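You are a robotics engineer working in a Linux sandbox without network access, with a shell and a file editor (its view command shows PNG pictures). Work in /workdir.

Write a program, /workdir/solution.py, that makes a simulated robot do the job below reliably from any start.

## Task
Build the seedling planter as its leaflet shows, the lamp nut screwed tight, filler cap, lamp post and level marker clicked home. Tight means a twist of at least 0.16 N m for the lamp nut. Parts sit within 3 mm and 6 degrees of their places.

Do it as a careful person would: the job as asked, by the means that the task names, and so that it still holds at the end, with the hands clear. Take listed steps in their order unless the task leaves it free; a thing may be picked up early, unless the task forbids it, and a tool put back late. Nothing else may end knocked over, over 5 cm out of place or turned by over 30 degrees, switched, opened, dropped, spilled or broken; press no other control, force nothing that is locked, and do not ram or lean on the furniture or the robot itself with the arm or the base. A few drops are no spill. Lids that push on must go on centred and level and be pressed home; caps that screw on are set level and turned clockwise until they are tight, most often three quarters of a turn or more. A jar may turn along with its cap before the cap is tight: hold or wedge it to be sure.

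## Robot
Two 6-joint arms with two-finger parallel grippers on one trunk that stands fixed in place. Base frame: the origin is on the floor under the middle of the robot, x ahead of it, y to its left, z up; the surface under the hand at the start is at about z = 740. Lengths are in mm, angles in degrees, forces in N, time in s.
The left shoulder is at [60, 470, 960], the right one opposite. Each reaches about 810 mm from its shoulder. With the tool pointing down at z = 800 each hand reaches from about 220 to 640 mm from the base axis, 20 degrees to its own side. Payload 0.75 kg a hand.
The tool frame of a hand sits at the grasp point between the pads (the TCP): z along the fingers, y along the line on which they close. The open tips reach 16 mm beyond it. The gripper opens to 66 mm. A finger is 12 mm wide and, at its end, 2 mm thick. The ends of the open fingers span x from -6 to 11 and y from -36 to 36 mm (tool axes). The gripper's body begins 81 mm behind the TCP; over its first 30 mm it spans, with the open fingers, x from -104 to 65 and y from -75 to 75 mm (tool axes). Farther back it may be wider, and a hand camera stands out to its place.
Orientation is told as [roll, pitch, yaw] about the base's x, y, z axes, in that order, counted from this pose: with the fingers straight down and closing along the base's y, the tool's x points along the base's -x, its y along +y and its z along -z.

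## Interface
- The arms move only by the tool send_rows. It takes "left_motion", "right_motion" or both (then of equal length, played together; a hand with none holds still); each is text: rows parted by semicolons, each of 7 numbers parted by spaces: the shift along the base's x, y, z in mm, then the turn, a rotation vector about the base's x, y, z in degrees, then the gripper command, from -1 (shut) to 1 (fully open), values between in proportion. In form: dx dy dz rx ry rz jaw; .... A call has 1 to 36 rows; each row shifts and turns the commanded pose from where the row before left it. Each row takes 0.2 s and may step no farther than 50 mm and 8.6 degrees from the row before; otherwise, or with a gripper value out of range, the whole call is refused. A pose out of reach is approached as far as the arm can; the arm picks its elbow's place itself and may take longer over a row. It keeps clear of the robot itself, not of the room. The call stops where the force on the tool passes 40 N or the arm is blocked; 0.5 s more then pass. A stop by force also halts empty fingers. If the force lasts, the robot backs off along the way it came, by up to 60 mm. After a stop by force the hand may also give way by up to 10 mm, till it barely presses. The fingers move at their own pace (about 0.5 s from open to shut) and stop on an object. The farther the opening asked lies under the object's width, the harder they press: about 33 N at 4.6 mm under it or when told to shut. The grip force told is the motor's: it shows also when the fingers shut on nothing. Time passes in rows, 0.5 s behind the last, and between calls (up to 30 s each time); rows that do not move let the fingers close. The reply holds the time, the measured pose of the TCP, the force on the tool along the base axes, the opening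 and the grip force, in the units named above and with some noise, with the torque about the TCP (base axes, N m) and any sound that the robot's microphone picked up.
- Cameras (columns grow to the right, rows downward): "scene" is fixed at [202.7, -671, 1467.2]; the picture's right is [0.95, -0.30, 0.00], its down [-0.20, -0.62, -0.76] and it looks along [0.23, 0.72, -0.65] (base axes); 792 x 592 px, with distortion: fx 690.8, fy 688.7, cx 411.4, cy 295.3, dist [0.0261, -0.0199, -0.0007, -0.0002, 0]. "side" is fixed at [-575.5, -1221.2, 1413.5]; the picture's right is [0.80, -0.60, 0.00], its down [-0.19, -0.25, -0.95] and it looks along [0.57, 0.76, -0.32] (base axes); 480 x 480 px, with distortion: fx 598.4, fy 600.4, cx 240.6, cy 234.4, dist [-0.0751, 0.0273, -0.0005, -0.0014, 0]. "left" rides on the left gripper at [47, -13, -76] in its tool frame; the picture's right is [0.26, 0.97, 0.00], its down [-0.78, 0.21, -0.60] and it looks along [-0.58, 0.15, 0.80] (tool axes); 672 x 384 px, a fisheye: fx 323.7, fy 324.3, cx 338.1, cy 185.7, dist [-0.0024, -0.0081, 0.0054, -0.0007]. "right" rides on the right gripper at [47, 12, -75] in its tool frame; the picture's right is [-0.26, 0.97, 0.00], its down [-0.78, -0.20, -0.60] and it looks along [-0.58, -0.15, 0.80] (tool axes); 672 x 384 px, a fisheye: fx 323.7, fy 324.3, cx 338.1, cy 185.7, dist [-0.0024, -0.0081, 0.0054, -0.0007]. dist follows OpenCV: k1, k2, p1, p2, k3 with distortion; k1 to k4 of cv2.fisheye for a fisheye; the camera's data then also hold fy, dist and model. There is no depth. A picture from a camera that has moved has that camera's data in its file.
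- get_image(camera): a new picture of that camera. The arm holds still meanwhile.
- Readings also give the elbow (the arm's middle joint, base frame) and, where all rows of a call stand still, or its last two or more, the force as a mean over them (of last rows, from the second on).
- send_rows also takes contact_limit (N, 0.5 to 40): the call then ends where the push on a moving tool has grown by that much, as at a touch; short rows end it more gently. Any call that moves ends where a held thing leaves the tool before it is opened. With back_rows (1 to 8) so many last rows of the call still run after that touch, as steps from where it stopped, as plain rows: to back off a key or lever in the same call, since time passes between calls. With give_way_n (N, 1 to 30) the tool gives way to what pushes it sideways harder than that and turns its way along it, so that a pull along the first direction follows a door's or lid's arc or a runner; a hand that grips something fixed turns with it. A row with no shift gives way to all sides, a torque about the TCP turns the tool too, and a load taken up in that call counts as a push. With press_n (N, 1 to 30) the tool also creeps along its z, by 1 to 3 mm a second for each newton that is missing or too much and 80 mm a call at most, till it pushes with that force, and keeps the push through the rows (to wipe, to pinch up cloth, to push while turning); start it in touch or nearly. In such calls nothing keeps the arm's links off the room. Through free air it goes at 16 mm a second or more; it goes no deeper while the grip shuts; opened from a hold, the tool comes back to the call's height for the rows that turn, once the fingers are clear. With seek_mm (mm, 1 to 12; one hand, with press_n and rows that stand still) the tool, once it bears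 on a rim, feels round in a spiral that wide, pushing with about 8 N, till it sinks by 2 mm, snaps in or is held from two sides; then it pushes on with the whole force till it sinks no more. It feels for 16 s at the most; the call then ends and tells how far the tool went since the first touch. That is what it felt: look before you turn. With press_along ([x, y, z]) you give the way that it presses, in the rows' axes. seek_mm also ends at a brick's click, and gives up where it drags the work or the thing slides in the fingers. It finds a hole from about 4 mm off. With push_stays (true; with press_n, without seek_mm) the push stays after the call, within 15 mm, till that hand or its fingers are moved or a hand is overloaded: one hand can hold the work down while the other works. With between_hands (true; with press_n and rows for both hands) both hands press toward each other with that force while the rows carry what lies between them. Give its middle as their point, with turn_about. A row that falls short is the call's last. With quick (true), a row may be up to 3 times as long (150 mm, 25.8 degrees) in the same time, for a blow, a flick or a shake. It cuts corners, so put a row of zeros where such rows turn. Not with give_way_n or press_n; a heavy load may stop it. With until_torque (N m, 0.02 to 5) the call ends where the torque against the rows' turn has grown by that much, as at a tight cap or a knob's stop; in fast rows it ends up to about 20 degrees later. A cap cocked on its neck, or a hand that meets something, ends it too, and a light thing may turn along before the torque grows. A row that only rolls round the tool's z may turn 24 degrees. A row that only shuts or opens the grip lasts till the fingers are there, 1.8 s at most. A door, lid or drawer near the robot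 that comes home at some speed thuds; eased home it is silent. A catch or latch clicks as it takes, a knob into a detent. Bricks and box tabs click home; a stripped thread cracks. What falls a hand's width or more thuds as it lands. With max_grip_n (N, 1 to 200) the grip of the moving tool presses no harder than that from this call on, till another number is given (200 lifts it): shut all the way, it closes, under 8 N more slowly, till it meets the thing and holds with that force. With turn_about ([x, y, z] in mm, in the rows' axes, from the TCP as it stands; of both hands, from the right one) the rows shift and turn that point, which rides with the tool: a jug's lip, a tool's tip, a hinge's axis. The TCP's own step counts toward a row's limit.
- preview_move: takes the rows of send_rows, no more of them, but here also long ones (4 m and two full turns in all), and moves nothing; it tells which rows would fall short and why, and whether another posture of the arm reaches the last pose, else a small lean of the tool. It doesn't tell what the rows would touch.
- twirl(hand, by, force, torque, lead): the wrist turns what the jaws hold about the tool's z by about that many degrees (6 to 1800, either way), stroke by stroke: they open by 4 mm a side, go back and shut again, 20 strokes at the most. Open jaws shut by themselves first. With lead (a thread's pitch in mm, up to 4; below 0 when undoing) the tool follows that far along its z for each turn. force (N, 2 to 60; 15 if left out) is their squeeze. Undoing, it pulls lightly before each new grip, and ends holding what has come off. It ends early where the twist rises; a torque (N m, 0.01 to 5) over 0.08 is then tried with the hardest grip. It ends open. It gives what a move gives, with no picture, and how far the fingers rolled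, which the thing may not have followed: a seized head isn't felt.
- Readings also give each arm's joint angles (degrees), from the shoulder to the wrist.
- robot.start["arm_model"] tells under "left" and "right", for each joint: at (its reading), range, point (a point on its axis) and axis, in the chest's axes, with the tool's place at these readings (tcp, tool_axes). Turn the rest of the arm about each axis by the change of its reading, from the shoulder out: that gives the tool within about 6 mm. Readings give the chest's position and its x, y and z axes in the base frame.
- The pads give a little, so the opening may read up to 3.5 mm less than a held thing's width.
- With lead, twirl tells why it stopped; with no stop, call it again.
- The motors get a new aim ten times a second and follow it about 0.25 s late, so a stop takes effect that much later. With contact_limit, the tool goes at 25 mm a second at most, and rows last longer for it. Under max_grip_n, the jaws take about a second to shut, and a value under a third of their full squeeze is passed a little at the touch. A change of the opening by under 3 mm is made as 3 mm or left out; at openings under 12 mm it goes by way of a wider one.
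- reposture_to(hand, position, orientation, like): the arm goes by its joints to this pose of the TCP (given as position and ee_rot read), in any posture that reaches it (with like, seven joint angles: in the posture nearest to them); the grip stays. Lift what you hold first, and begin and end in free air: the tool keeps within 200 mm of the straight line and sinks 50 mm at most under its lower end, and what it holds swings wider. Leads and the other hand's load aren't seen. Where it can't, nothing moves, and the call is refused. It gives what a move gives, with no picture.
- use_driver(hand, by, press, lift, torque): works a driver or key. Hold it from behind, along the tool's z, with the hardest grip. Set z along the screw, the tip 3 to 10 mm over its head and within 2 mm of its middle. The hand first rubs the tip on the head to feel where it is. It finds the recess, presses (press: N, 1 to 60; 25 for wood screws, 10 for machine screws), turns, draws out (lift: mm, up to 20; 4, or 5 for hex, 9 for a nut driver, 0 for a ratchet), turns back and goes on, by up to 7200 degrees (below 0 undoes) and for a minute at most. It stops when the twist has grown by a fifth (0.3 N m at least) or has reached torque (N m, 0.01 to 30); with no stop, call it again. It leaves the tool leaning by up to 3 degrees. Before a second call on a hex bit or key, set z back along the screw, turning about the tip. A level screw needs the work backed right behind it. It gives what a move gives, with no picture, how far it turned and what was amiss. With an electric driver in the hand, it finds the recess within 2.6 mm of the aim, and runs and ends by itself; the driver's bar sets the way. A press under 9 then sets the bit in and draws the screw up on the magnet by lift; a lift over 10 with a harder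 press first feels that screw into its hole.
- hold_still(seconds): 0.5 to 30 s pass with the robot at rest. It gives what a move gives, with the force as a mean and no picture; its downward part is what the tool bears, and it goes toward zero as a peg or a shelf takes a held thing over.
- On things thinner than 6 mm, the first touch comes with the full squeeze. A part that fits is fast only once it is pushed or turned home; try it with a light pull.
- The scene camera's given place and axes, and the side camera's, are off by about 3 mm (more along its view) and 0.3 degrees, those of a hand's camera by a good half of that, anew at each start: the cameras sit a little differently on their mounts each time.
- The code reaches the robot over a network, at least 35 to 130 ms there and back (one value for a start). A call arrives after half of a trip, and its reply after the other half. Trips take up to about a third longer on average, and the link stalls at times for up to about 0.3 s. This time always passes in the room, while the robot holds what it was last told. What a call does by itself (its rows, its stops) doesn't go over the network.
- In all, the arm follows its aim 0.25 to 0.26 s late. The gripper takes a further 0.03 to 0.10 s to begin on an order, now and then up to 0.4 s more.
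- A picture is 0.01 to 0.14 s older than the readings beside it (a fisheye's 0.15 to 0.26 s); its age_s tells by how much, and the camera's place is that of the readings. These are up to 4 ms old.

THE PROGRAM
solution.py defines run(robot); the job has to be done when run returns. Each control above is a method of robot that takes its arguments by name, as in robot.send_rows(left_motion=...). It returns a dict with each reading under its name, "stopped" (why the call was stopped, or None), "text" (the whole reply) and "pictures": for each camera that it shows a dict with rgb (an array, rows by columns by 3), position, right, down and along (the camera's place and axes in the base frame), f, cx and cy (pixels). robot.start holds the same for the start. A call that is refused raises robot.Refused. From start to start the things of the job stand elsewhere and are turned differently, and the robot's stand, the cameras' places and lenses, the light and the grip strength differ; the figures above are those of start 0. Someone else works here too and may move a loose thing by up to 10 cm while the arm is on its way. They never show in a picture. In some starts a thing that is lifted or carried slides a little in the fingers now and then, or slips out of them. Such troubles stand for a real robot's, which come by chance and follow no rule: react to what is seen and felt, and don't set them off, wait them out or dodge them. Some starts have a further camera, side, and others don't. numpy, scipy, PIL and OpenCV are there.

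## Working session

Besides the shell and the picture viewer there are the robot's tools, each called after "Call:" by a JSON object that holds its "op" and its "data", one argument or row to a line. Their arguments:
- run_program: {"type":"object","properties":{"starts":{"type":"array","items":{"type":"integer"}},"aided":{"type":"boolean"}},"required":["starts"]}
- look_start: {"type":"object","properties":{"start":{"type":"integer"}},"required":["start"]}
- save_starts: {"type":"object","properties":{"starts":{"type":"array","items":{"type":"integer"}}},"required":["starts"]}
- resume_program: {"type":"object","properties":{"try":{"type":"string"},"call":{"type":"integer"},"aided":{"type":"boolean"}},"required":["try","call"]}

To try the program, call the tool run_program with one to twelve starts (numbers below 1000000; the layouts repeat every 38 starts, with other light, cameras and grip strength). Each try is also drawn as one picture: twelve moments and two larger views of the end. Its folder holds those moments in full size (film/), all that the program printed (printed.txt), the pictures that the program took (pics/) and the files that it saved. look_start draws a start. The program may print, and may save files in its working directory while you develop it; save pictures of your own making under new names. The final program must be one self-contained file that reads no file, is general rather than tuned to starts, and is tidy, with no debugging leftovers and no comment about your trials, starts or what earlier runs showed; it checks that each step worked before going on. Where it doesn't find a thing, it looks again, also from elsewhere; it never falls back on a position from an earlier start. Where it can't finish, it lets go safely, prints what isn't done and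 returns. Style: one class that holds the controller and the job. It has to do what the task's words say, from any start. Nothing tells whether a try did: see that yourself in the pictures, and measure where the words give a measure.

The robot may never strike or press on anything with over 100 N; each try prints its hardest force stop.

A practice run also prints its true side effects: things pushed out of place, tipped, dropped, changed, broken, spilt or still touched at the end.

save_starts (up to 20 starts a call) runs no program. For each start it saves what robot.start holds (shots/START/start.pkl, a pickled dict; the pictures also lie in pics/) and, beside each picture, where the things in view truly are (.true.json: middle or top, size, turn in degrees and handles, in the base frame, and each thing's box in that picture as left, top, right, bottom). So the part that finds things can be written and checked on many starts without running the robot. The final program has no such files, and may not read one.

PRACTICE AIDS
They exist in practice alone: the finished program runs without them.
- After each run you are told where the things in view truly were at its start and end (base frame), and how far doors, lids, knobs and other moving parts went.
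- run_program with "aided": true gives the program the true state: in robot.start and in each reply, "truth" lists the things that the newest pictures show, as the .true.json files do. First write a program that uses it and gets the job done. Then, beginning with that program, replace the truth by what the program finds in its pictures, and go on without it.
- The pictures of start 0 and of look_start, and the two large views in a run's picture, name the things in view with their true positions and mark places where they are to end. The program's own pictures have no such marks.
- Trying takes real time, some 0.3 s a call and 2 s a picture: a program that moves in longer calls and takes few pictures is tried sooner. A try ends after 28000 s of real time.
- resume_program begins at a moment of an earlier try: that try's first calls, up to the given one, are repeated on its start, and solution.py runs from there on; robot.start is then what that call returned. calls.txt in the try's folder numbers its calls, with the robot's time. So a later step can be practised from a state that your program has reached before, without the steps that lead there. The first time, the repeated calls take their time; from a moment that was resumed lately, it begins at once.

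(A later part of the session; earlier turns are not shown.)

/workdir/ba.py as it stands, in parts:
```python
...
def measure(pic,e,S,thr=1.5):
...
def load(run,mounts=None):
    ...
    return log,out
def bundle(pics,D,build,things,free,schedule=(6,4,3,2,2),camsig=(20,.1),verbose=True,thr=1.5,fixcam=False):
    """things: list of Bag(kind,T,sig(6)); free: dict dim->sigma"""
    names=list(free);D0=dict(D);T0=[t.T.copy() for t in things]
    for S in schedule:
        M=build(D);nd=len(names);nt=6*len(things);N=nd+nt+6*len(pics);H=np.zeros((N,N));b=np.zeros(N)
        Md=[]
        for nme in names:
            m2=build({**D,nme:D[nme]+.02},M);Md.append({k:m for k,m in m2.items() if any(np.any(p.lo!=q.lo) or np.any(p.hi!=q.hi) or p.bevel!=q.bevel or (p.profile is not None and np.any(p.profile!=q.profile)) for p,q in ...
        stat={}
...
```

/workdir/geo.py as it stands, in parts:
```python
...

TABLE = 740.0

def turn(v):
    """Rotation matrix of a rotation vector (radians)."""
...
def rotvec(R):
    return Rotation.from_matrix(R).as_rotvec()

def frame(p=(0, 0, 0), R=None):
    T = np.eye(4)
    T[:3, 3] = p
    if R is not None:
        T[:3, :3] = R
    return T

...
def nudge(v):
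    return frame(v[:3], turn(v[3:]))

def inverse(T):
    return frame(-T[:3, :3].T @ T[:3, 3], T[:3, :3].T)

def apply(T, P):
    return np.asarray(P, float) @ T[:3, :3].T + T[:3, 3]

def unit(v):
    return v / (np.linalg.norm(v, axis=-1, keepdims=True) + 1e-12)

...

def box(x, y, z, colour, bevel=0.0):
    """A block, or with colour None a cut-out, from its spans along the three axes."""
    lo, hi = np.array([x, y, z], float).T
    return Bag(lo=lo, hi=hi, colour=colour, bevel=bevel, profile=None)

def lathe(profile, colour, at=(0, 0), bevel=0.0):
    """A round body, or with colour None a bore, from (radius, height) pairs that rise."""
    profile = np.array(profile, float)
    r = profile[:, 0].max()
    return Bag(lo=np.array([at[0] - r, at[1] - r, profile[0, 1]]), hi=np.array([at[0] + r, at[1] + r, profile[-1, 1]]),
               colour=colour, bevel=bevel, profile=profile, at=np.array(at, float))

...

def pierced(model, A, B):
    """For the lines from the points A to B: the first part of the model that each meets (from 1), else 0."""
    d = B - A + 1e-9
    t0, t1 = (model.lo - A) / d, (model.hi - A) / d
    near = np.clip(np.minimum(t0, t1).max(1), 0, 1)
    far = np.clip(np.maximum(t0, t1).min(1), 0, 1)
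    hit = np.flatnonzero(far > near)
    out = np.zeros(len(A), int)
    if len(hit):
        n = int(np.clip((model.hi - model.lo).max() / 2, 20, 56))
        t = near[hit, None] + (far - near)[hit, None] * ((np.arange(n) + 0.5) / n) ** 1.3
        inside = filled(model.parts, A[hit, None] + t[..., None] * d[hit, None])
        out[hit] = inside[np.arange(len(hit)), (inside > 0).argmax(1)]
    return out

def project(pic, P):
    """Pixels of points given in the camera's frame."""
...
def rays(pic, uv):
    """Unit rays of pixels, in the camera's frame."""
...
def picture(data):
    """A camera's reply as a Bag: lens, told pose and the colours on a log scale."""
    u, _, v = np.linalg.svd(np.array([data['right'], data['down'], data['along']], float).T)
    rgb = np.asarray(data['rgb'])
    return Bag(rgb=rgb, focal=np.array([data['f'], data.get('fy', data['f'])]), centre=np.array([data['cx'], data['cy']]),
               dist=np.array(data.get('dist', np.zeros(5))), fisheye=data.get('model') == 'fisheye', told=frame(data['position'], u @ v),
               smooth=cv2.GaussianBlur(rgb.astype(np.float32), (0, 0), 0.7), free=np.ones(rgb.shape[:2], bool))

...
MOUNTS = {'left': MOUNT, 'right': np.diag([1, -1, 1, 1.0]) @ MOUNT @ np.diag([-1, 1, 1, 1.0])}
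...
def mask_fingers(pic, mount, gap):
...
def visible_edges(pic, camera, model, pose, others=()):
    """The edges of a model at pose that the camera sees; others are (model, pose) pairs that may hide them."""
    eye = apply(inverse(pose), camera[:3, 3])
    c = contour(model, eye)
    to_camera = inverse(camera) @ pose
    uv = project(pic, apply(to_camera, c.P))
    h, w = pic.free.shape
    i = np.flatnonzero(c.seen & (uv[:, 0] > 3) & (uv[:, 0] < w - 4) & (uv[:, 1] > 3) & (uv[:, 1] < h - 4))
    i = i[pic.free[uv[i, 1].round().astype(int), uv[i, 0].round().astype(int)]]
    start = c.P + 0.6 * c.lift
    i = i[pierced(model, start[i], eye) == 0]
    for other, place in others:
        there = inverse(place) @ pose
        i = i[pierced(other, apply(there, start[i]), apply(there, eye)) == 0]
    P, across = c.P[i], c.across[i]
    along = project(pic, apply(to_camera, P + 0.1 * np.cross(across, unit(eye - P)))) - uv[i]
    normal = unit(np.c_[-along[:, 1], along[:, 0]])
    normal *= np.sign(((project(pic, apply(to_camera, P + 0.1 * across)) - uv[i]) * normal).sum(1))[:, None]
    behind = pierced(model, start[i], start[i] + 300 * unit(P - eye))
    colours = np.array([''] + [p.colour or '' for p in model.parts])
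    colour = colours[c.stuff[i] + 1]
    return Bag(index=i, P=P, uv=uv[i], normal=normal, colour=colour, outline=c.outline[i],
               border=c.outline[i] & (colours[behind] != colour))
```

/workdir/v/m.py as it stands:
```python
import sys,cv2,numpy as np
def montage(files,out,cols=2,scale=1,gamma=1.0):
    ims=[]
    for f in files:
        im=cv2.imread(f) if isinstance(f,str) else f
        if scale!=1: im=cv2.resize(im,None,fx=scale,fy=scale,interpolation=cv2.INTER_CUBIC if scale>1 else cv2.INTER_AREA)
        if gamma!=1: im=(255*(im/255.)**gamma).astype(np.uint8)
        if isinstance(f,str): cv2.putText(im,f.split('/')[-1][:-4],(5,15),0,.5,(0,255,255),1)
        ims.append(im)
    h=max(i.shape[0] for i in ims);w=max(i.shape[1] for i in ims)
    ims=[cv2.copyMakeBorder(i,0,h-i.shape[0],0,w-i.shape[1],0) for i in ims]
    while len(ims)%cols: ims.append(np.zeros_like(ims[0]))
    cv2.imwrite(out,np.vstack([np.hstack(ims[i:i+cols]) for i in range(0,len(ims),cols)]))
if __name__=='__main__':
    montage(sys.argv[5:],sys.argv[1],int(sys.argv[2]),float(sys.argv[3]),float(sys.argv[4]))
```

View /workdir/v/a.png

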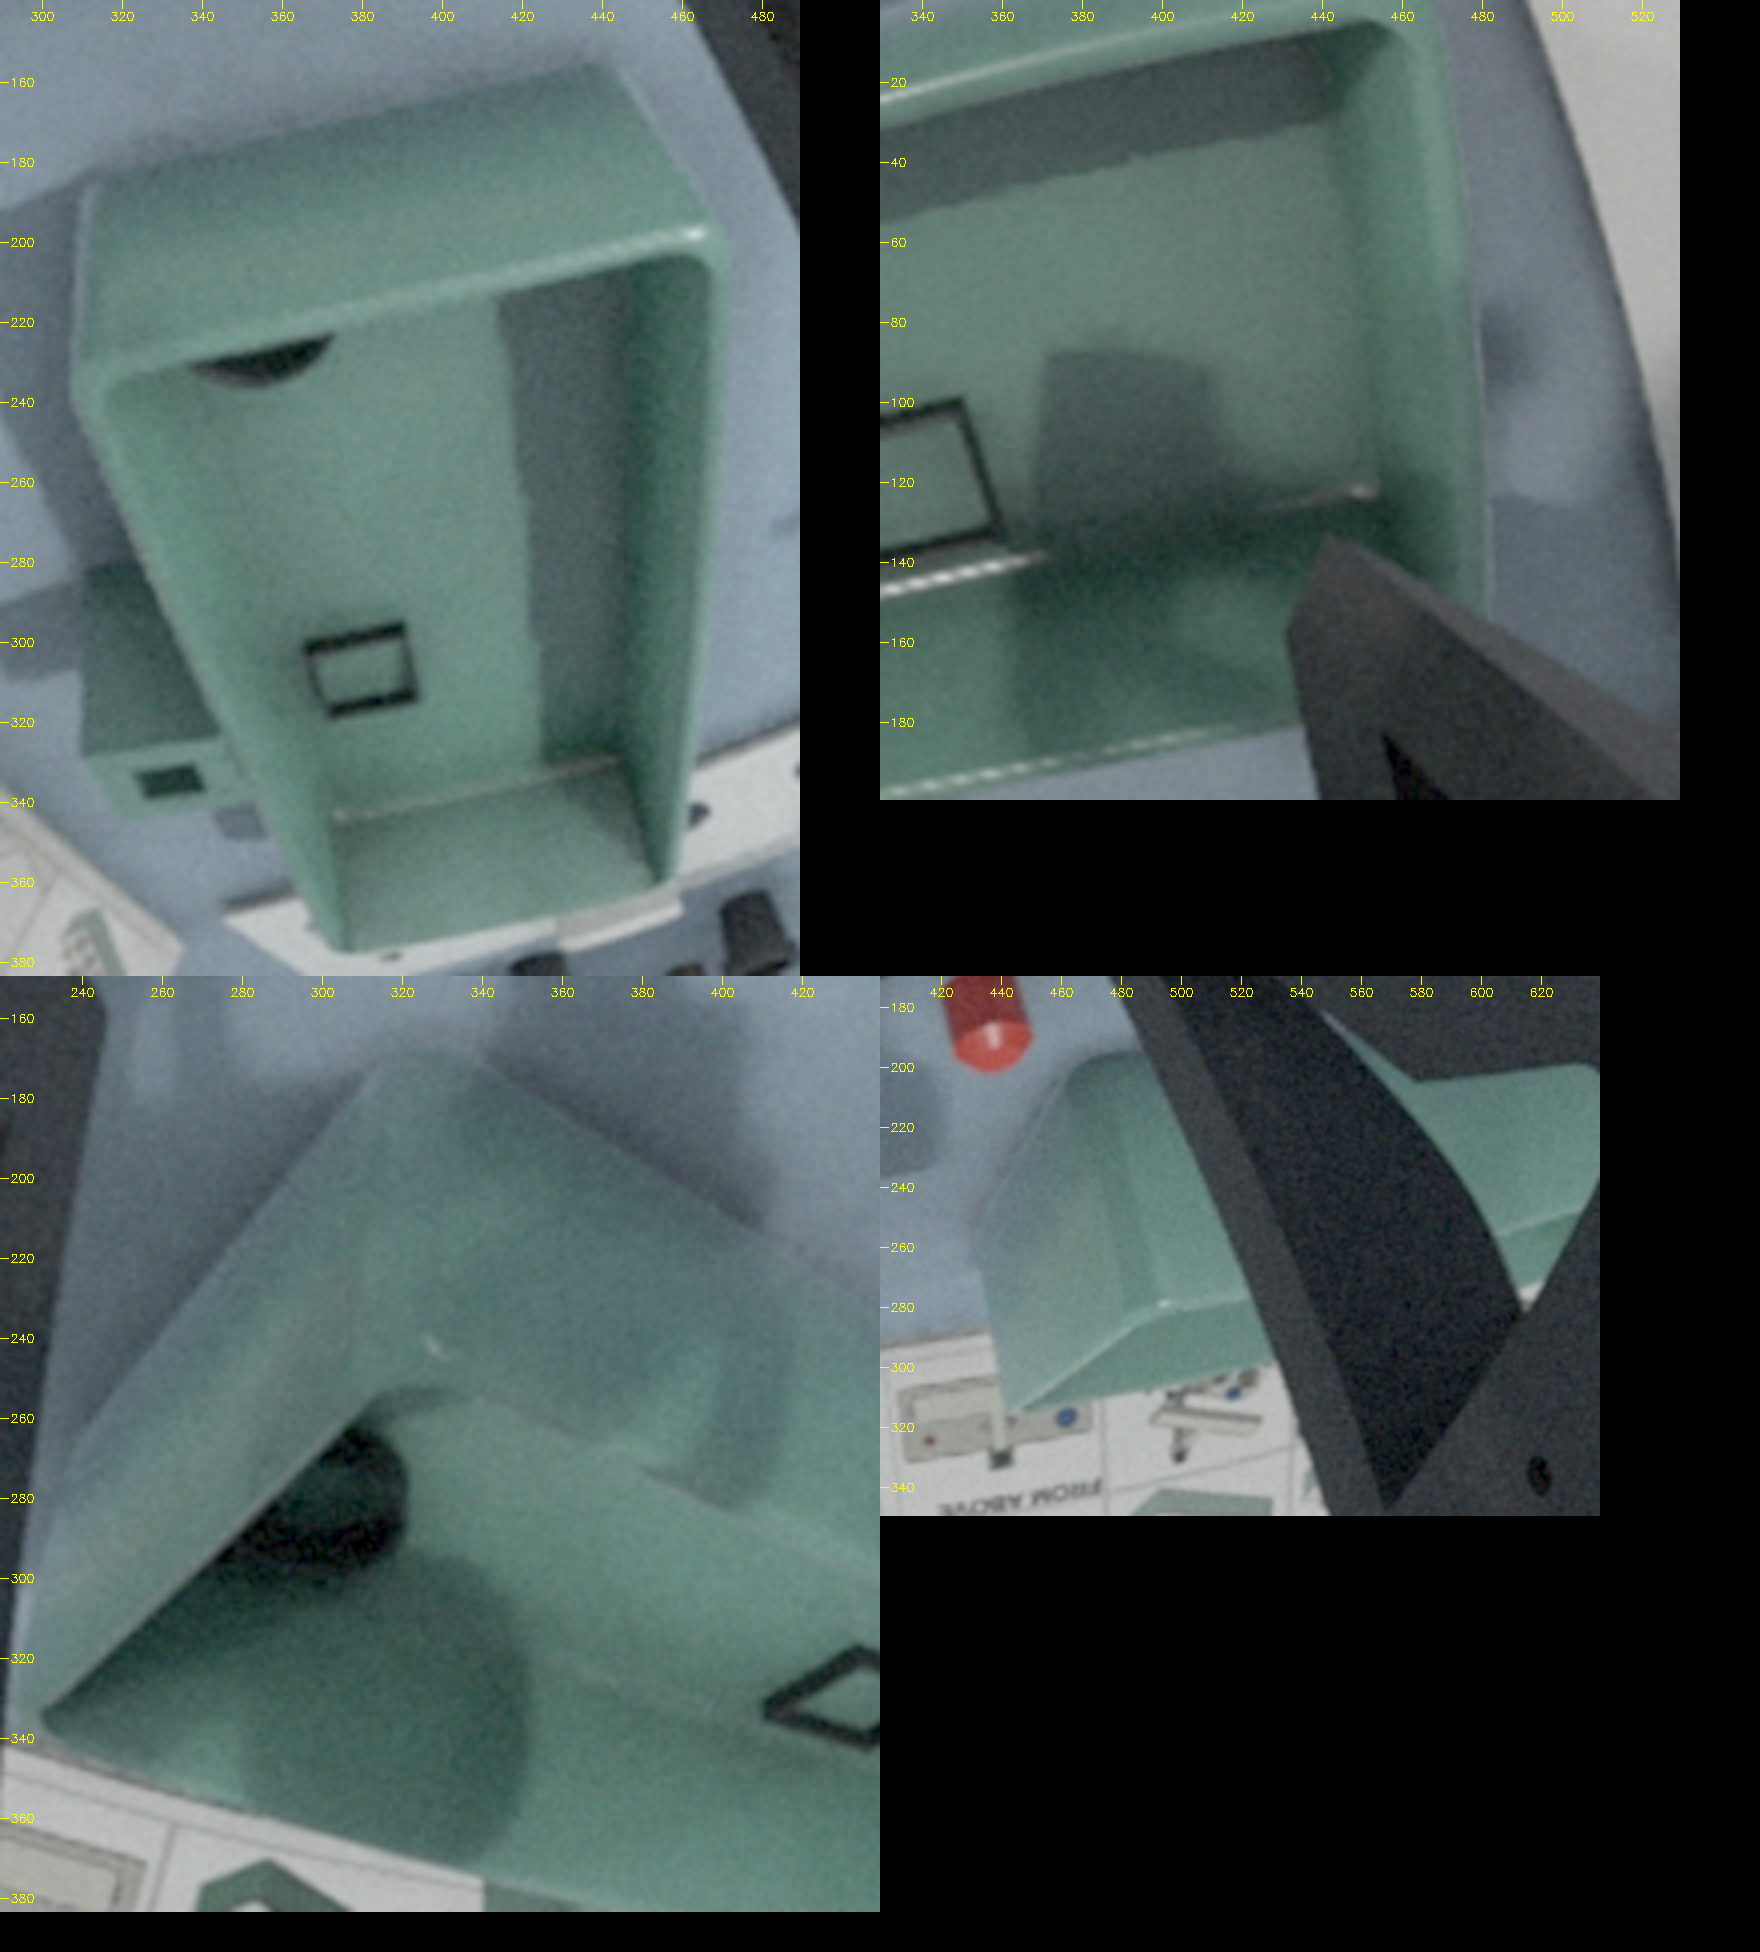

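```bash
cd /workdir && cp geo.py geo_old.py && python - <<'E'
s=open('geo.py').read()
a=s.index('def box(x, y, z');b=s.index('def pierced(')
new='''def lathe(colour, profile, at=(0, 0), core=(0, 0)):
    """A body, or with colour None a hollow: a rising profile of (radius, height, bevel) swept round a rectangle."""
    profile = np.array([(*row, 0)[:3] for row in profile], float)
    at, core = np.array(at, float), np.array(core, float)
    half = core + profile[:, 0].max()
    return Bag(colour=colour, profile=profile, at=at, core=core,
               lo=np.r_[at - half, profile[0, 1]], hi=np.r_[at + half, profile[-1, 1]])

def rod(colour, radius, z, at=(0, 0), bevel=0.0):
    return lathe(colour, [(radius, z[0]), (radius, z[1], bevel)], at)

def block(colour, half, z, at=(0, 0), bevel=0.0):
    corner = max(bevel, 0.2)
    return lathe(colour, [(corner, z[0], bevel), (corner, z[1], bevel)], at, np.subtract(half, corner))

def filled(parts, P):
    """For each point the number (from 1) of the part that it lies in, else 0."""
    out = np.zeros(P.shape[:-1], int)
    x, y, z = P[..., 0], P[..., 1], P[..., 2]
    for i, part in enumerate(parts):
        lo, hi = part.lo, part.hi
        hit = (z > lo[2]) & (z < hi[2]) & (x > lo[0]) & (x < hi[0]) & (y > lo[1]) & (y < hi[1])
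        off = np.maximum(abs(np.c_[x[hit], y[hit]] - part.at) - part.core, 0)
        hit[hit] = np.hypot(*off.T) < np.interp(z[hit], part.profile[:, 1], part.profile[:, 0])
        out[hit] = i + 1 if part.colour else 0
    return out

def ring(part, radius):
    """Points round a part at that radius from its core, and their outward directions."""
    t = np.linspace(0, 2 * np.pi, int(np.clip(radius * 2.5, 16, 44)) * (radius > 2.5), endpoint=False) + 0.05
    out = [np.c_[np.cos(t), np.sin(t)]]
    points = [np.sign(out[0]) * part.core]
    for a, b in ((0, 1), (1, 0)):
        n = int(min(part.core[b] / 1.2, 12 + part.core[b] / 5))
        for side in (-1, 1):
            out.append(np.tile(np.eye(2)[a] * side, (n, 1)))
            points.append(out[-1] * part.core + np.outer((np.arange(n) * 2 + 1 - n) / max(n, 1), np.eye(2)[b] * part.core))
    out = np.vstack(out)
    return part.at + np.vstack(points) + radius * out, out

def shape(*parts, above=-1.0):
    """A thing's model: its parts, those of their edges that lie on its surface, and their flanks."""
    edges, flanks = [], []
    for i, part in enumerate(parts):
        rz = part.profile[:, :2]
        steps = np.diff(np.vstack([[-1, rz[0, 1]], rz, [-1, rz[-1, 1]]]), axis=0)
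        faces = unit(np.c_[steps[:, 1], -steps[:, 0]])
        for k, (radius, z, bevel) in enumerate(part.profile):
            P, out = ring(part, radius)
            one = np.ones((len(P), 1))
            if faces[k] @ faces[k + 1] < 0.75:
                edges.append(np.c_[P, z * one, out * faces[k, 0], one * faces[k, 1],
                                   out * faces[k + 1, 0], one * faces[k + 1, 1], bevel * one])
            if k and part.colour and steps[k, 1] > 1:
                free = rz[k - 1, 1] + part.profile[k - 1, 2], z - bevel
                n = int(min((free[1] - free[0]) / 2.2, 30)) + 1
                for height in np.linspace(*free, 2 * n + 1)[1::2]:
                    for corner in np.unique(QUADRANTS * np.sign(part.core), axis=0):
                        flanks.append([*(part.at + corner * part.core), np.interp(height, rz[:, 1], rz[:, 0]), height,
                                       *faces[k], *corner, i])
    E = np.vstack(edges)
    inside = filled(parts, E[:, None, :3] + 0.3 * (QUADRANTS[:, :1] * E[:, None, 3:6] + QUADRANTS[:, 1:] * E[:, None, 6:9]))
    colours = np.array([''] + [p.colour or '' for p in parts])
    count = (inside > 0).sum(1)
    seam = (count == 3) & np.array([len(set(c)) > 2 for c in colours[inside]])
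    keep = ((count == 1) | seam) & (E[:, 2] > above)
    E, inside, seam = E[keep], inside[keep], seam[keep]
    signs = np.where(seam[:, None], QUADRANTS[inside.argmin(1)], -QUADRANTS[inside.argmax(1)])
    solid = [p for p in parts if p.colour]
    return Bag(parts=parts, colours=colours, lo=np.min([p.lo for p in solid], 0), hi=np.max([p.hi for p in solid], 0),
               P=E[:, :3], n1=E[:, 3:6] * signs[:, :1], n2=E[:, 6:9] * signs[:, 1:], bevel=E[:, 9] * ~seam, seam=seam,
               part=inside.max(1), flanks=np.tile(flanks, (2, 1)))

def contour(model, eye):
    """The model's edges as seen from eye (in its own frame), hidden ones included."""
    view = unit(eye - model.P)
    a, b = (model.n1 * view).sum(1), (model.n2 * view).sum(1)
    outline = (a * b < 0) & ~model.seam
    across = unit(np.cross(np.cross(model.n1, model.n2), view))
    middle = unit(model.n1 + model.n2)
    across *= np.where((across * middle).sum(1) < 0, -1, 1)[:, None]
    bulge = np.where(outline[:, None], across, middle)
    P = model.P + model.bevel[:, None] * (bulge - model.n1 - model.n2)
    x, y, r, z, nr, nz, cx, cy, part = model.flanks.T
    cos = (r + nz / nr * (z - eye[2])) / (np.hypot(eye[0] - x, eye[1] - y) + 1e-6)
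    t = np.arctan2(eye[1] - y, eye[0] - x) + np.arccos(np.clip(cos, -1, 1)) * np.repeat([-1, 1], len(x) // 2)
    c, s = np.cos(t), np.sin(t)
    normal = np.c_[nr * c, nr * s, nz]
    return Bag(P=np.vstack([P, np.c_[x + r * c, y + r * s, z]]), across=np.vstack([across, normal]),
               lift=np.vstack([0.6 * bulge + 0.5 * model.bevel[:, None] * middle, 0.6 * normal]),
               outline=np.r_[outline, np.ones(len(x), bool)], part=np.r_[model.part, part.astype(int) + 1],
               seen=np.r_[outline | (np.minimum(a, b) > 0.06) & (model.bevel < 1.6), (abs(cos) < 0.97) & (c * cx >= 0) & (s * cy >= 0)])

'''
s=s[:a]+new+s[b:]
s=s.replace("TABLE = 740.0\n","TABLE = 740.0\nQUADRANTS = np.array([(-1, -1), (-1, 1), (1, -1), (1, 1)])\n")
s=s.replace("start = c.P + 0.6 * c.lift","start = c.P + c.lift")
s=s.replace("""    colours = np.array([''] + [p.colour or '' for p in model.parts])
    colour = colours[c.stuff[i] + 1]
""","    colour = model.colours[c.part[i]]\n").replace("(colours[behind] != colour)","(model.colours[behind] != colour)")
open('geo.py','w').write(s)
E
cat > models.py <<'E'
from geo import *
D=dict(dz0=7,dz1=10.5,hx1=35,hx2=105,hy=-22,hr=17.4,sx=105,sy=30,sr=5.2,nx=-105,ny=30,nr=13.2,ni=10.2,nz=23,fx=26,fy=19.8,fw=6,fz=33.5,fb=1.5,dl=145,dw=59,
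 pr0=13.5,pr1=17.5,pz1=32,pr2=20.2,pz2=41,pi=15,gr0=11.9,gr1=14.8,gz=49.5,
 tl=145,tw=59,tz=62,tb=1.7,tr=8,tb0=4,td=0.01,ti=4,tf=4,kx=19,ky=97,kz=62,kh=9.5,khy=79,
 qx=-38,qy=30,qa=20,qb=16,qw=2.5,qz=10,ox=105,oy=30,oo=19,oi=16,oz=10,
 ux=17,uy=13,uz=26,ub=1.5,ur=6,uh=50,ub2=1,lr=14,lz=16,ls=3.5,lh=85,lb=1,lb2=1,cr=17,cz=14,cb=1,mr=7,mz=14,mb=1,
 er=16,ez=14,eb=.5, wr0=23,wr1=22,wb=10,wz=41,
 hc=15,hi=9.5,hz=24,ha=11,haz=20,haz0=0,hb=100,hw=20,hl=120,hbz=16,hbb=2,
 ob=24,obz=28,ow=9,opz=210,oc=13,oc0=180,oc1=186,osr=3,osz=226)
def parts(D):
    d=Bag(**D);P={}
    P['deck']=[block('white',(d.dl,d.dw),(d.dz0,d.dz1)),block('white',(d.fx,d.fw),(d.dz1-3,d.fz),(0,d.fy),d.fb),rod('white',d.nr,(d.dz1-1,d.nz),(d.nx,d.ny)),rod(None,d.ni,(d.dz0,d.nz),(d.nx,d.ny)),
       rod(None,d.sr,(d.dz0,d.dz1),(d.sx,d.sy))]+[rod(None,d.hr,(d.dz0,d.dz1),(x,d.hy)) for x in(-d.hx2,-d.hx1,d.hx1,d.hx2)]
    P['pot']=[lathe('black',[(d.pr0,0),(d.pr1,d.pz1)]),rod('black',d.pr2,(d.pz1,d.pz2),bevel=.3),lathe(None,[(12,3),(d.pi,d.pz2)])]
    P['plug']=[lathe('brown',[(d.gr0,0),(d.gr1,d.gz)])]
    core=(d.tl-d.tr,d.tw-d.tr)
    P['trough']=[lathe('green',[(d.tr-d.td,0,d.tb0),(d.tr,d.tz,d.tb)],core=core),block('green',(d.kx,(d.ky-57)/2),(0,d.kz),(0,(d.ky+57)/2)),lathe(None,[(d.tr-d.ti,d.tf),(d.tr-d.ti,d.tz,d.tb)],core=core),block(None,(d.kh,d.kh),(20,d.kz),(0,d.khy)),
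       block('black',(d.qa,d.qb),(d.tf,d.qz),(d.qx,d.qy)),block(None,(d.qa-d.qw,d.qb-d.qw),(d.tf,d.qz),(d.qx,d.qy)),
       rod('black',d.oo,(d.tf,d.oz),(d.ox,d.oy)),rod(None,d.oi,(d.tf,d.oz),(d.ox,d.oy))]
    P['pump']=[block('black',(d.ux,d.uy),(0,d.uz),bevel=d.ub),rod('blue',d.ur,(d.uz,d.uh),bevel=d.ub2)]
    P['float']=[rod('white',d.lr,(0,d.lz),bevel=d.lb),rod('white',d.ls,(d.lz,d.lh),bevel=d.lb2)]
    P['cap']=[rod('blue',d.cr,(0,d.cz),bevel=d.cb)]
    P['marker']=[rod('red',d.mr,(0,d.mz),bevel=d.mb)]
    P['nut']=[rod('black',d.er,(0,d.ez),bevel=d.eb)]
    P['dome']=[lathe('clear',[(d.wr0,0),(d.wr1,d.wz,d.wb)])]
    P['head']=[block('white',(d.ha,d.hb/2-10),(d.haz0,d.haz),(0,-d.hb/2)),block('white',(d.hc,d.hc),(0,d.hz)),block(None,(d.hi,d.hi),(0,d.hz)),block('white',(d.hl,d.hw),(0,d.hbz),(0,-d.hb),d.hbb)]
    P['post']=[block('wood',(d.ob,d.ob),(0,d.obz)),block('steel',(d.ow,d.ow),(5,d.opz)),block('black',(d.oc,d.oc),(d.oc0,d.oc1)),rod('steel',d.osr,(d.opz-1,d.osz))]
    return P
def mk(k,p): return shape(*p,above={'deck':9}.get(k,-1))
def build(D): return {k:mk(k,p) for k,p in parts(D).items()}
E
python - <<'E'
s=open('/workdir/ba.py').read()
a=s.index('def bundle(')
s=s[:a]+'''def same(p,q): return all(np.array_equal(a.profile,b.profile) and np.array_equal(a.at,b.at) and np.array_equal(a.core,b.core) for a,b in zip(p,q))
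def bundle(pics,D,things,free,schedule=(6,4,3,2,2),camsig=(20,.1),verbose=True,thr=1.5,pred=None,TH=None,thsig=None):
    """things: list of Bag(kind,T,sig(6)); free: dict dim->sigma; pred(p,th) camera prior"""
    import models
    names=list(free);D0=dict(D);T0=[t.T.copy() for t in things];hs=list(TH) if TH else [];nk=len(thsig) if TH else 0
    for S in schedule:
        PP=models.parts(D);M=models.build(D);nd=len(names);nt=6*len(things);N=nd+nt+6*len(pics)+nk*len(hs);H=np.zeros((N,N));b=np.zeros(N)
        Md=[]
        for nme in names:
            md={}
            for eps in(.02,-.02,.001,-.001):
                for k,p in models.parts({**D,nme:D[nme]+eps}).items():
                    if k not in md and not same(p,PP[k]):
                        m=models.mk(k,p)
                        if m.P.shape==M[k].P.shape and m.flanks.shape==M[k].flanks.shape: md[k]=(m,eps)
            Md.append(md)
        stat={}
        for ip,p in enumerate(pics):
            p.n=0
            for it,t in enumerate(things):
                if getattr(t,'pics',None) is not None and p.i not in t.pics: continue
                if np.linalg.norm(t.T[:3,3]-p.cam[:3,3])>480: continue
                e=visible_edges(p,p.cam,M[t.kind],t.T,[(M[o.kind],o.T) for o in things if o is not t and np.linalg.norm(o.T[:3,3]-t.T[:3,3])<330])
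                if len(e.uv)<3: continue
                o,w=measure(p,e,S,thr);A=inverse(p.cam)@t.T
                f=lambda A,P:((project(p,apply(A,P))-e.uv)*e.normal).sum(1)
                eye=apply(inverse(t.T),p.cam[:3,3]);cols=[];idx=[]
                for k in range(nd):
                    if t.kind in Md[k]: m,eps=Md[k][t.kind];cols.append(np.clip(f(A,contour(m,eye).P[e.index])/eps,-20,20));idx.append(k)
                for k,d in enumerate(np.eye(6)*1e-4):
                    cols.append(f(A@nudge(d),e.P)/1e-4);idx.append(nd+6*it+k)
                    cols.append(f(inverse(nudge(d))@A,e.P)/1e-4);idx.append(nd+nt+6*ip+k)
                Jm=np.array(cols).T;ww=w/(1+(o/(S/3))**2)**2/max(.4,S/5)**2
                H[np.ix_(idx,idx)]+=Jm.T@(Jm*ww[:,None]);b[idx]+=Jm.T@(ww*o);stat.setdefault(t.kind,[]).append(o[w>0]);p.n+=((abs(o)<.7)&(w>0)).sum()
        for k,nme in enumerate(names): H[k,k]+=1/free[nme]**2;b[k]+=(D0[nme]-D[nme])/free[nme]**2
        lg6=lambda E:np.r_[E[:3,3],rotvec(E[:3,:3])]
        for it,t in enumerate(things):
            s=slice(nd+6*it,nd+6*it+6);H[s,s]+=np.diag(1/np.array(t.sig)**2);b[s]+=lg6(inverse(t.T)@getattr(t,'T0',T0[it]))/np.array(t.sig)**2
        k0=nd+nt+6*len(pics)
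        for ip,p in enumerate(pics):
            idx=list(range(nd+nt+6*ip,nd+nt+6*ip+6));sg=np.repeat(camsig,3);Jm=np.eye(6)
            pr=pred(p,TH[p.h]) if TH else getattr(p,'prior',p.told);r=lg6(inverse(p.cam)@pr);p.res=r
            if TH:
                j=k0+nk*hs.index(p.h);idx+=list(range(j,j+nk));Jm=np.c_[Jm,-np.array([lg6(inverse(pr)@pred(p,TH[p.h]+d))/1e-3 for d in np.eye(nk)*1e-3]).T]
            H[np.ix_(idx,idx)]+=Jm.T@(Jm/sg[:,None]**2);b[idx]+=Jm.T@(r/sg**2)
        for i,h in enumerate(hs):
            s=slice(k0+nk*i,k0+nk*i+nk);H[s,s]+=np.diag(1/thsig**2);b[s]-=TH[h]/thsig**2
        C=np.linalg.inv(H);x=C@b
        for k,nme in enumerate(names): D[nme]+=x[k]
        for it,t in enumerate(things): t.T=t.T@nudge(x[nd+6*it:nd+6*it+6])
        for ip,p in enumerate(pics): s=slice(nd+nt+6*ip,nd+nt+6*ip+6);p.cam=p.cam@nudge(x[s]);p.cov=C[s,s]
        for i,h in enumerate(hs): TH[h]=TH[h]+x[k0+nk*i:k0+nk*i+nk]
    if verbose:
        print({k:round(float(np.median(abs(np.concatenate(v)))),2) for k,v in stat.items()})
        print(', '.join('%s=%.2f'%(n,D[n])+('(%.2f)'%C[k,k]**.5 if C[k,k]>.01 else '') for k,n in enumerate(names)))
'''
open('/workdir/ba.py','w').write(s)
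E
cat > v/c2.py <<'E'
import sys;sys.path.insert(0,'/workdir')
from ba import *
from models import *
X=np.load('v/mounts.npy')
log,pics=load('runs/006_start1',{'left':X[2],'right':X[3]})
pics=pics[:36]
A={h:kin.Arm(log[0]['r']['arm_model'][h]) for h in('left','right')}
for i,p in enumerate(pics): p.i=i;p.q=A[p.h].ik(np.array(p.r[p.h+'_position']),kin.eul(p.r[p.h+'_ee_rot']),np.array(p.r[p.h+'_joint angles'])[kin.J])[0]
def pred(p,th):
    P,R=A[p.h].fk(p.q+th[:6]);return frame(P+th[6:9],R)@p.mount
def hit(p,uv,z):
    d=p.cam[:3,:3]@rays(p,uv)[0];return p.cam[:3,3]+d*(z-p.cam[2,3])/d[2]
def tri(*a):
    H=0;b=0
    for i,uv in a:
        p=pics[i];d=p.cam[:3,:3]@rays(p,uv)[0];Q=np.eye(3)-np.outer(d,d);H=H+Q;b=b+Q@p.cam[:3,3]
    return np.linalg.solve(H,b)
if __name__=='__main__':
    things,TH=pickle.load(open('v/c1.pkl','rb'))
    for p in pics: p.cam=pred(p,TH[p.h])
    M=build(D);S={}
    for p in pics:
        for t in things:
            e=visible_edges(p,p.cam,M[t.kind],t.T,[(M[o.kind],o.T) for o in things if o is not t])
            if np.linalg.norm(t.T[:3,3]-p.cam[:3,3])>330: continue
            for sg in(-1,1):
                u=(e.uv+sg*7*e.normal).round().astype(int).clip(0,[671,383])
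                for c in set(e.colour):
                    S.setdefault((p.h,t.kind+str(c) if sg<0 else 'out'),[]).append(p.smooth[u[:,1],u[:,0]][e.border&(e.colour==c)])
    for k,v in sorted(S.items()):
        v=np.vstack(v)+3
        if len(v)>20:
            f=np.c_[np.log(v[:,0]/v[:,2]),np.log(v[:,1]**2/v[:,0]/v[:,2])/2,v.mean(1)]
            print(k,len(v),np.median(v,0).round(),np.percentile(f,[15,50,85],axis=0).T.ravel())
    print('cap',hit(pics[10],(304,132),750),'marker',hit(pics[17],(308,100),750),'nut',hit(pics[19],(330,140),750))
    print('collar',tri((23,(310,97)),(25,(295,172)),(21,(205,127))),'bar corners',tri((21,(341,228)),(24,(367,253))),tri((21,(388,222)),(24,(425,264))),hit(pics[22],(177,126),755),hit(pics[22],(508,54),755))
    print('stud',tri((31,(370,287)),(32,(352,181)),(33,(364,234))),'black',tri((31,(385,222)),(32,(367,112)),(33,(380,180))),'holder',hit(pics[31],(305,13),740),hit(pics[31],(361,13),740),tri((31,(369,38)),(34,(381,48))))
E
python v/c2.py
```

```text
('left', 'deckwhite') 853 [139. 139. 137.] [ -0.04   0.01   0.02   0.01   0.01   0.02  93.21 138.31 160.91]
('left', 'floatwhite') 544 [90. 97. 99.] [ -0.13  -0.07   0.02   0.01   0.02   0.03  68.07  95.42 135.22]
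('left', 'out') 3940 [69. 80. 87.] [ -0.31  -0.25  -0.13   0.01   0.03   0.09  40.31  78.91 105.24]
('left', 'plugbrown') 134 [39. 33. 28.] [ 0.27  0.35  0.42 -0.01  0.01  0.03 24.16 32.59 51.71]
('left', 'potblack') 157 [18. 21. 23.] [-0.32 -0.21 -0.13 -0.02  0.01  0.04 15.52 21.21 34.24]
('left', 'pumpblack') 353 [27. 32. 35.] [-0.29 -0.22 -0.11 -0.01  0.01  0.03 20.78 32.16 48.45]
('left', 'pumpblue') 147 [25. 48. 80.] [-1.36 -1.25 -1.05  0.03  0.11  0.14 44.6  51.29 66.74]
('left', 'troughblack') 547 [30. 43. 39.] [-0.34 -0.25 -0.21  0.18  0.24  0.29 16.21 36.79 58.33]
('left', 'troughgreen') 1205 [51. 72. 67.] [-0.37 -0.29 -0.21  0.13  0.21  0.29 38.15 63.64 82.95]
('right', 'domeclear') 1231 [ 83.  99. 105.] [ -0.27  -0.22  -0.19   0.04   0.05   0.07  82.66  95.79 108.67]
('right', 'floatwhite') 413 [111. 121. 125.] [ -0.16  -0.1   -0.05   0.02   0.03   0.04  88.42 118.06 148.83]
('right', 'out') 2707 [ 75.  92. 104.] [ -0.35  -0.32  -0.27   0.03   0.04   0.07  58.52  90.53 122.47]
('right', 'troughblack') 363 [43. 64. 59.] [-0.39 -0.32 -0.29  0.2   0.25  0.3  17.62 55.43 71.41]
('right', 'troughgreen') 700 [56. 83. 78.] [-0.38 -0.34 -0.29  0.12  0.23  0.29 58.15 72.61 87.83]
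cap [406.39  11.37 750.  ] marker [ 443.91 -116.03  750.  ] nut [ 399.12 -139.52  750.  ]
collar [ 532.93 -289.05  763.67] bar corners [ 655.26 -210.28  757.08] [ 654.72 -167.89  758.73] [ 656.26 -209.25  755.  ] [ 407.54 -162.53  755.  ]
stud [ 683.19 -297.09  931.19] black [ 670.13 -286.58  898.84] holder [ 665.59 -316.64  740.  ] [ 666.73 -274.31  740.  ] [ 694.76 -266.94  747.02]
```

```bash
cd /workdir && cat > v/col.py <<'E'
import sys;sys.path.insert(0,'/workdir')
from ba import *
from m import montage
ims=[]
for s in (0,3,7,12,18,25):
    st=pickle.load(open(f'shots/{s}/start.pkl','rb'))
    p=picture(st['pictures']['right']);mask_fingers(p,MOUNTS['right'],66)
    g=np.log(cv2.GaussianBlur(p.rgb.astype(np.float32),(0,0),1.2)+3)
    a=g[...,0]-g[...,2];b=g[...,1]-(g[...,0]+g[...,2])/2;L=g.mean(2)
    m=p.free.copy();m[200:]=0;m&=L>np.percentile(L[m],45)
    a0,b0,L0=np.median(a[m]),np.median(b[m]),np.median(L[m]);print(s,a0,b0,np.exp(L0))
    ims+=[p.rgb[:,:,::-1].copy(),cv2.applyColorMap(((a-a0)*400+100).clip(0,255).astype(np.uint8),cv2.COLORMAP_TURBO),cv2.applyColorMap(((b-b0)*600+100).clip(0,255).astype(np.uint8),cv2.COLORMAP_TURBO)]
montage(ims,'v/a.jpg',3,.8)
E
python v/col.py
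```

```text
0 -0.24735379 0.03388834 135.25575
3 -0.2358911 0.029454708 140.09193
7 -0.23079443 0.0323596 145.28763
12 -0.326221 0.02562046 109.81139
18 -0.2629149 0.02494502 132.39702
25 -0.29869318 0.032343864 120.48144
```

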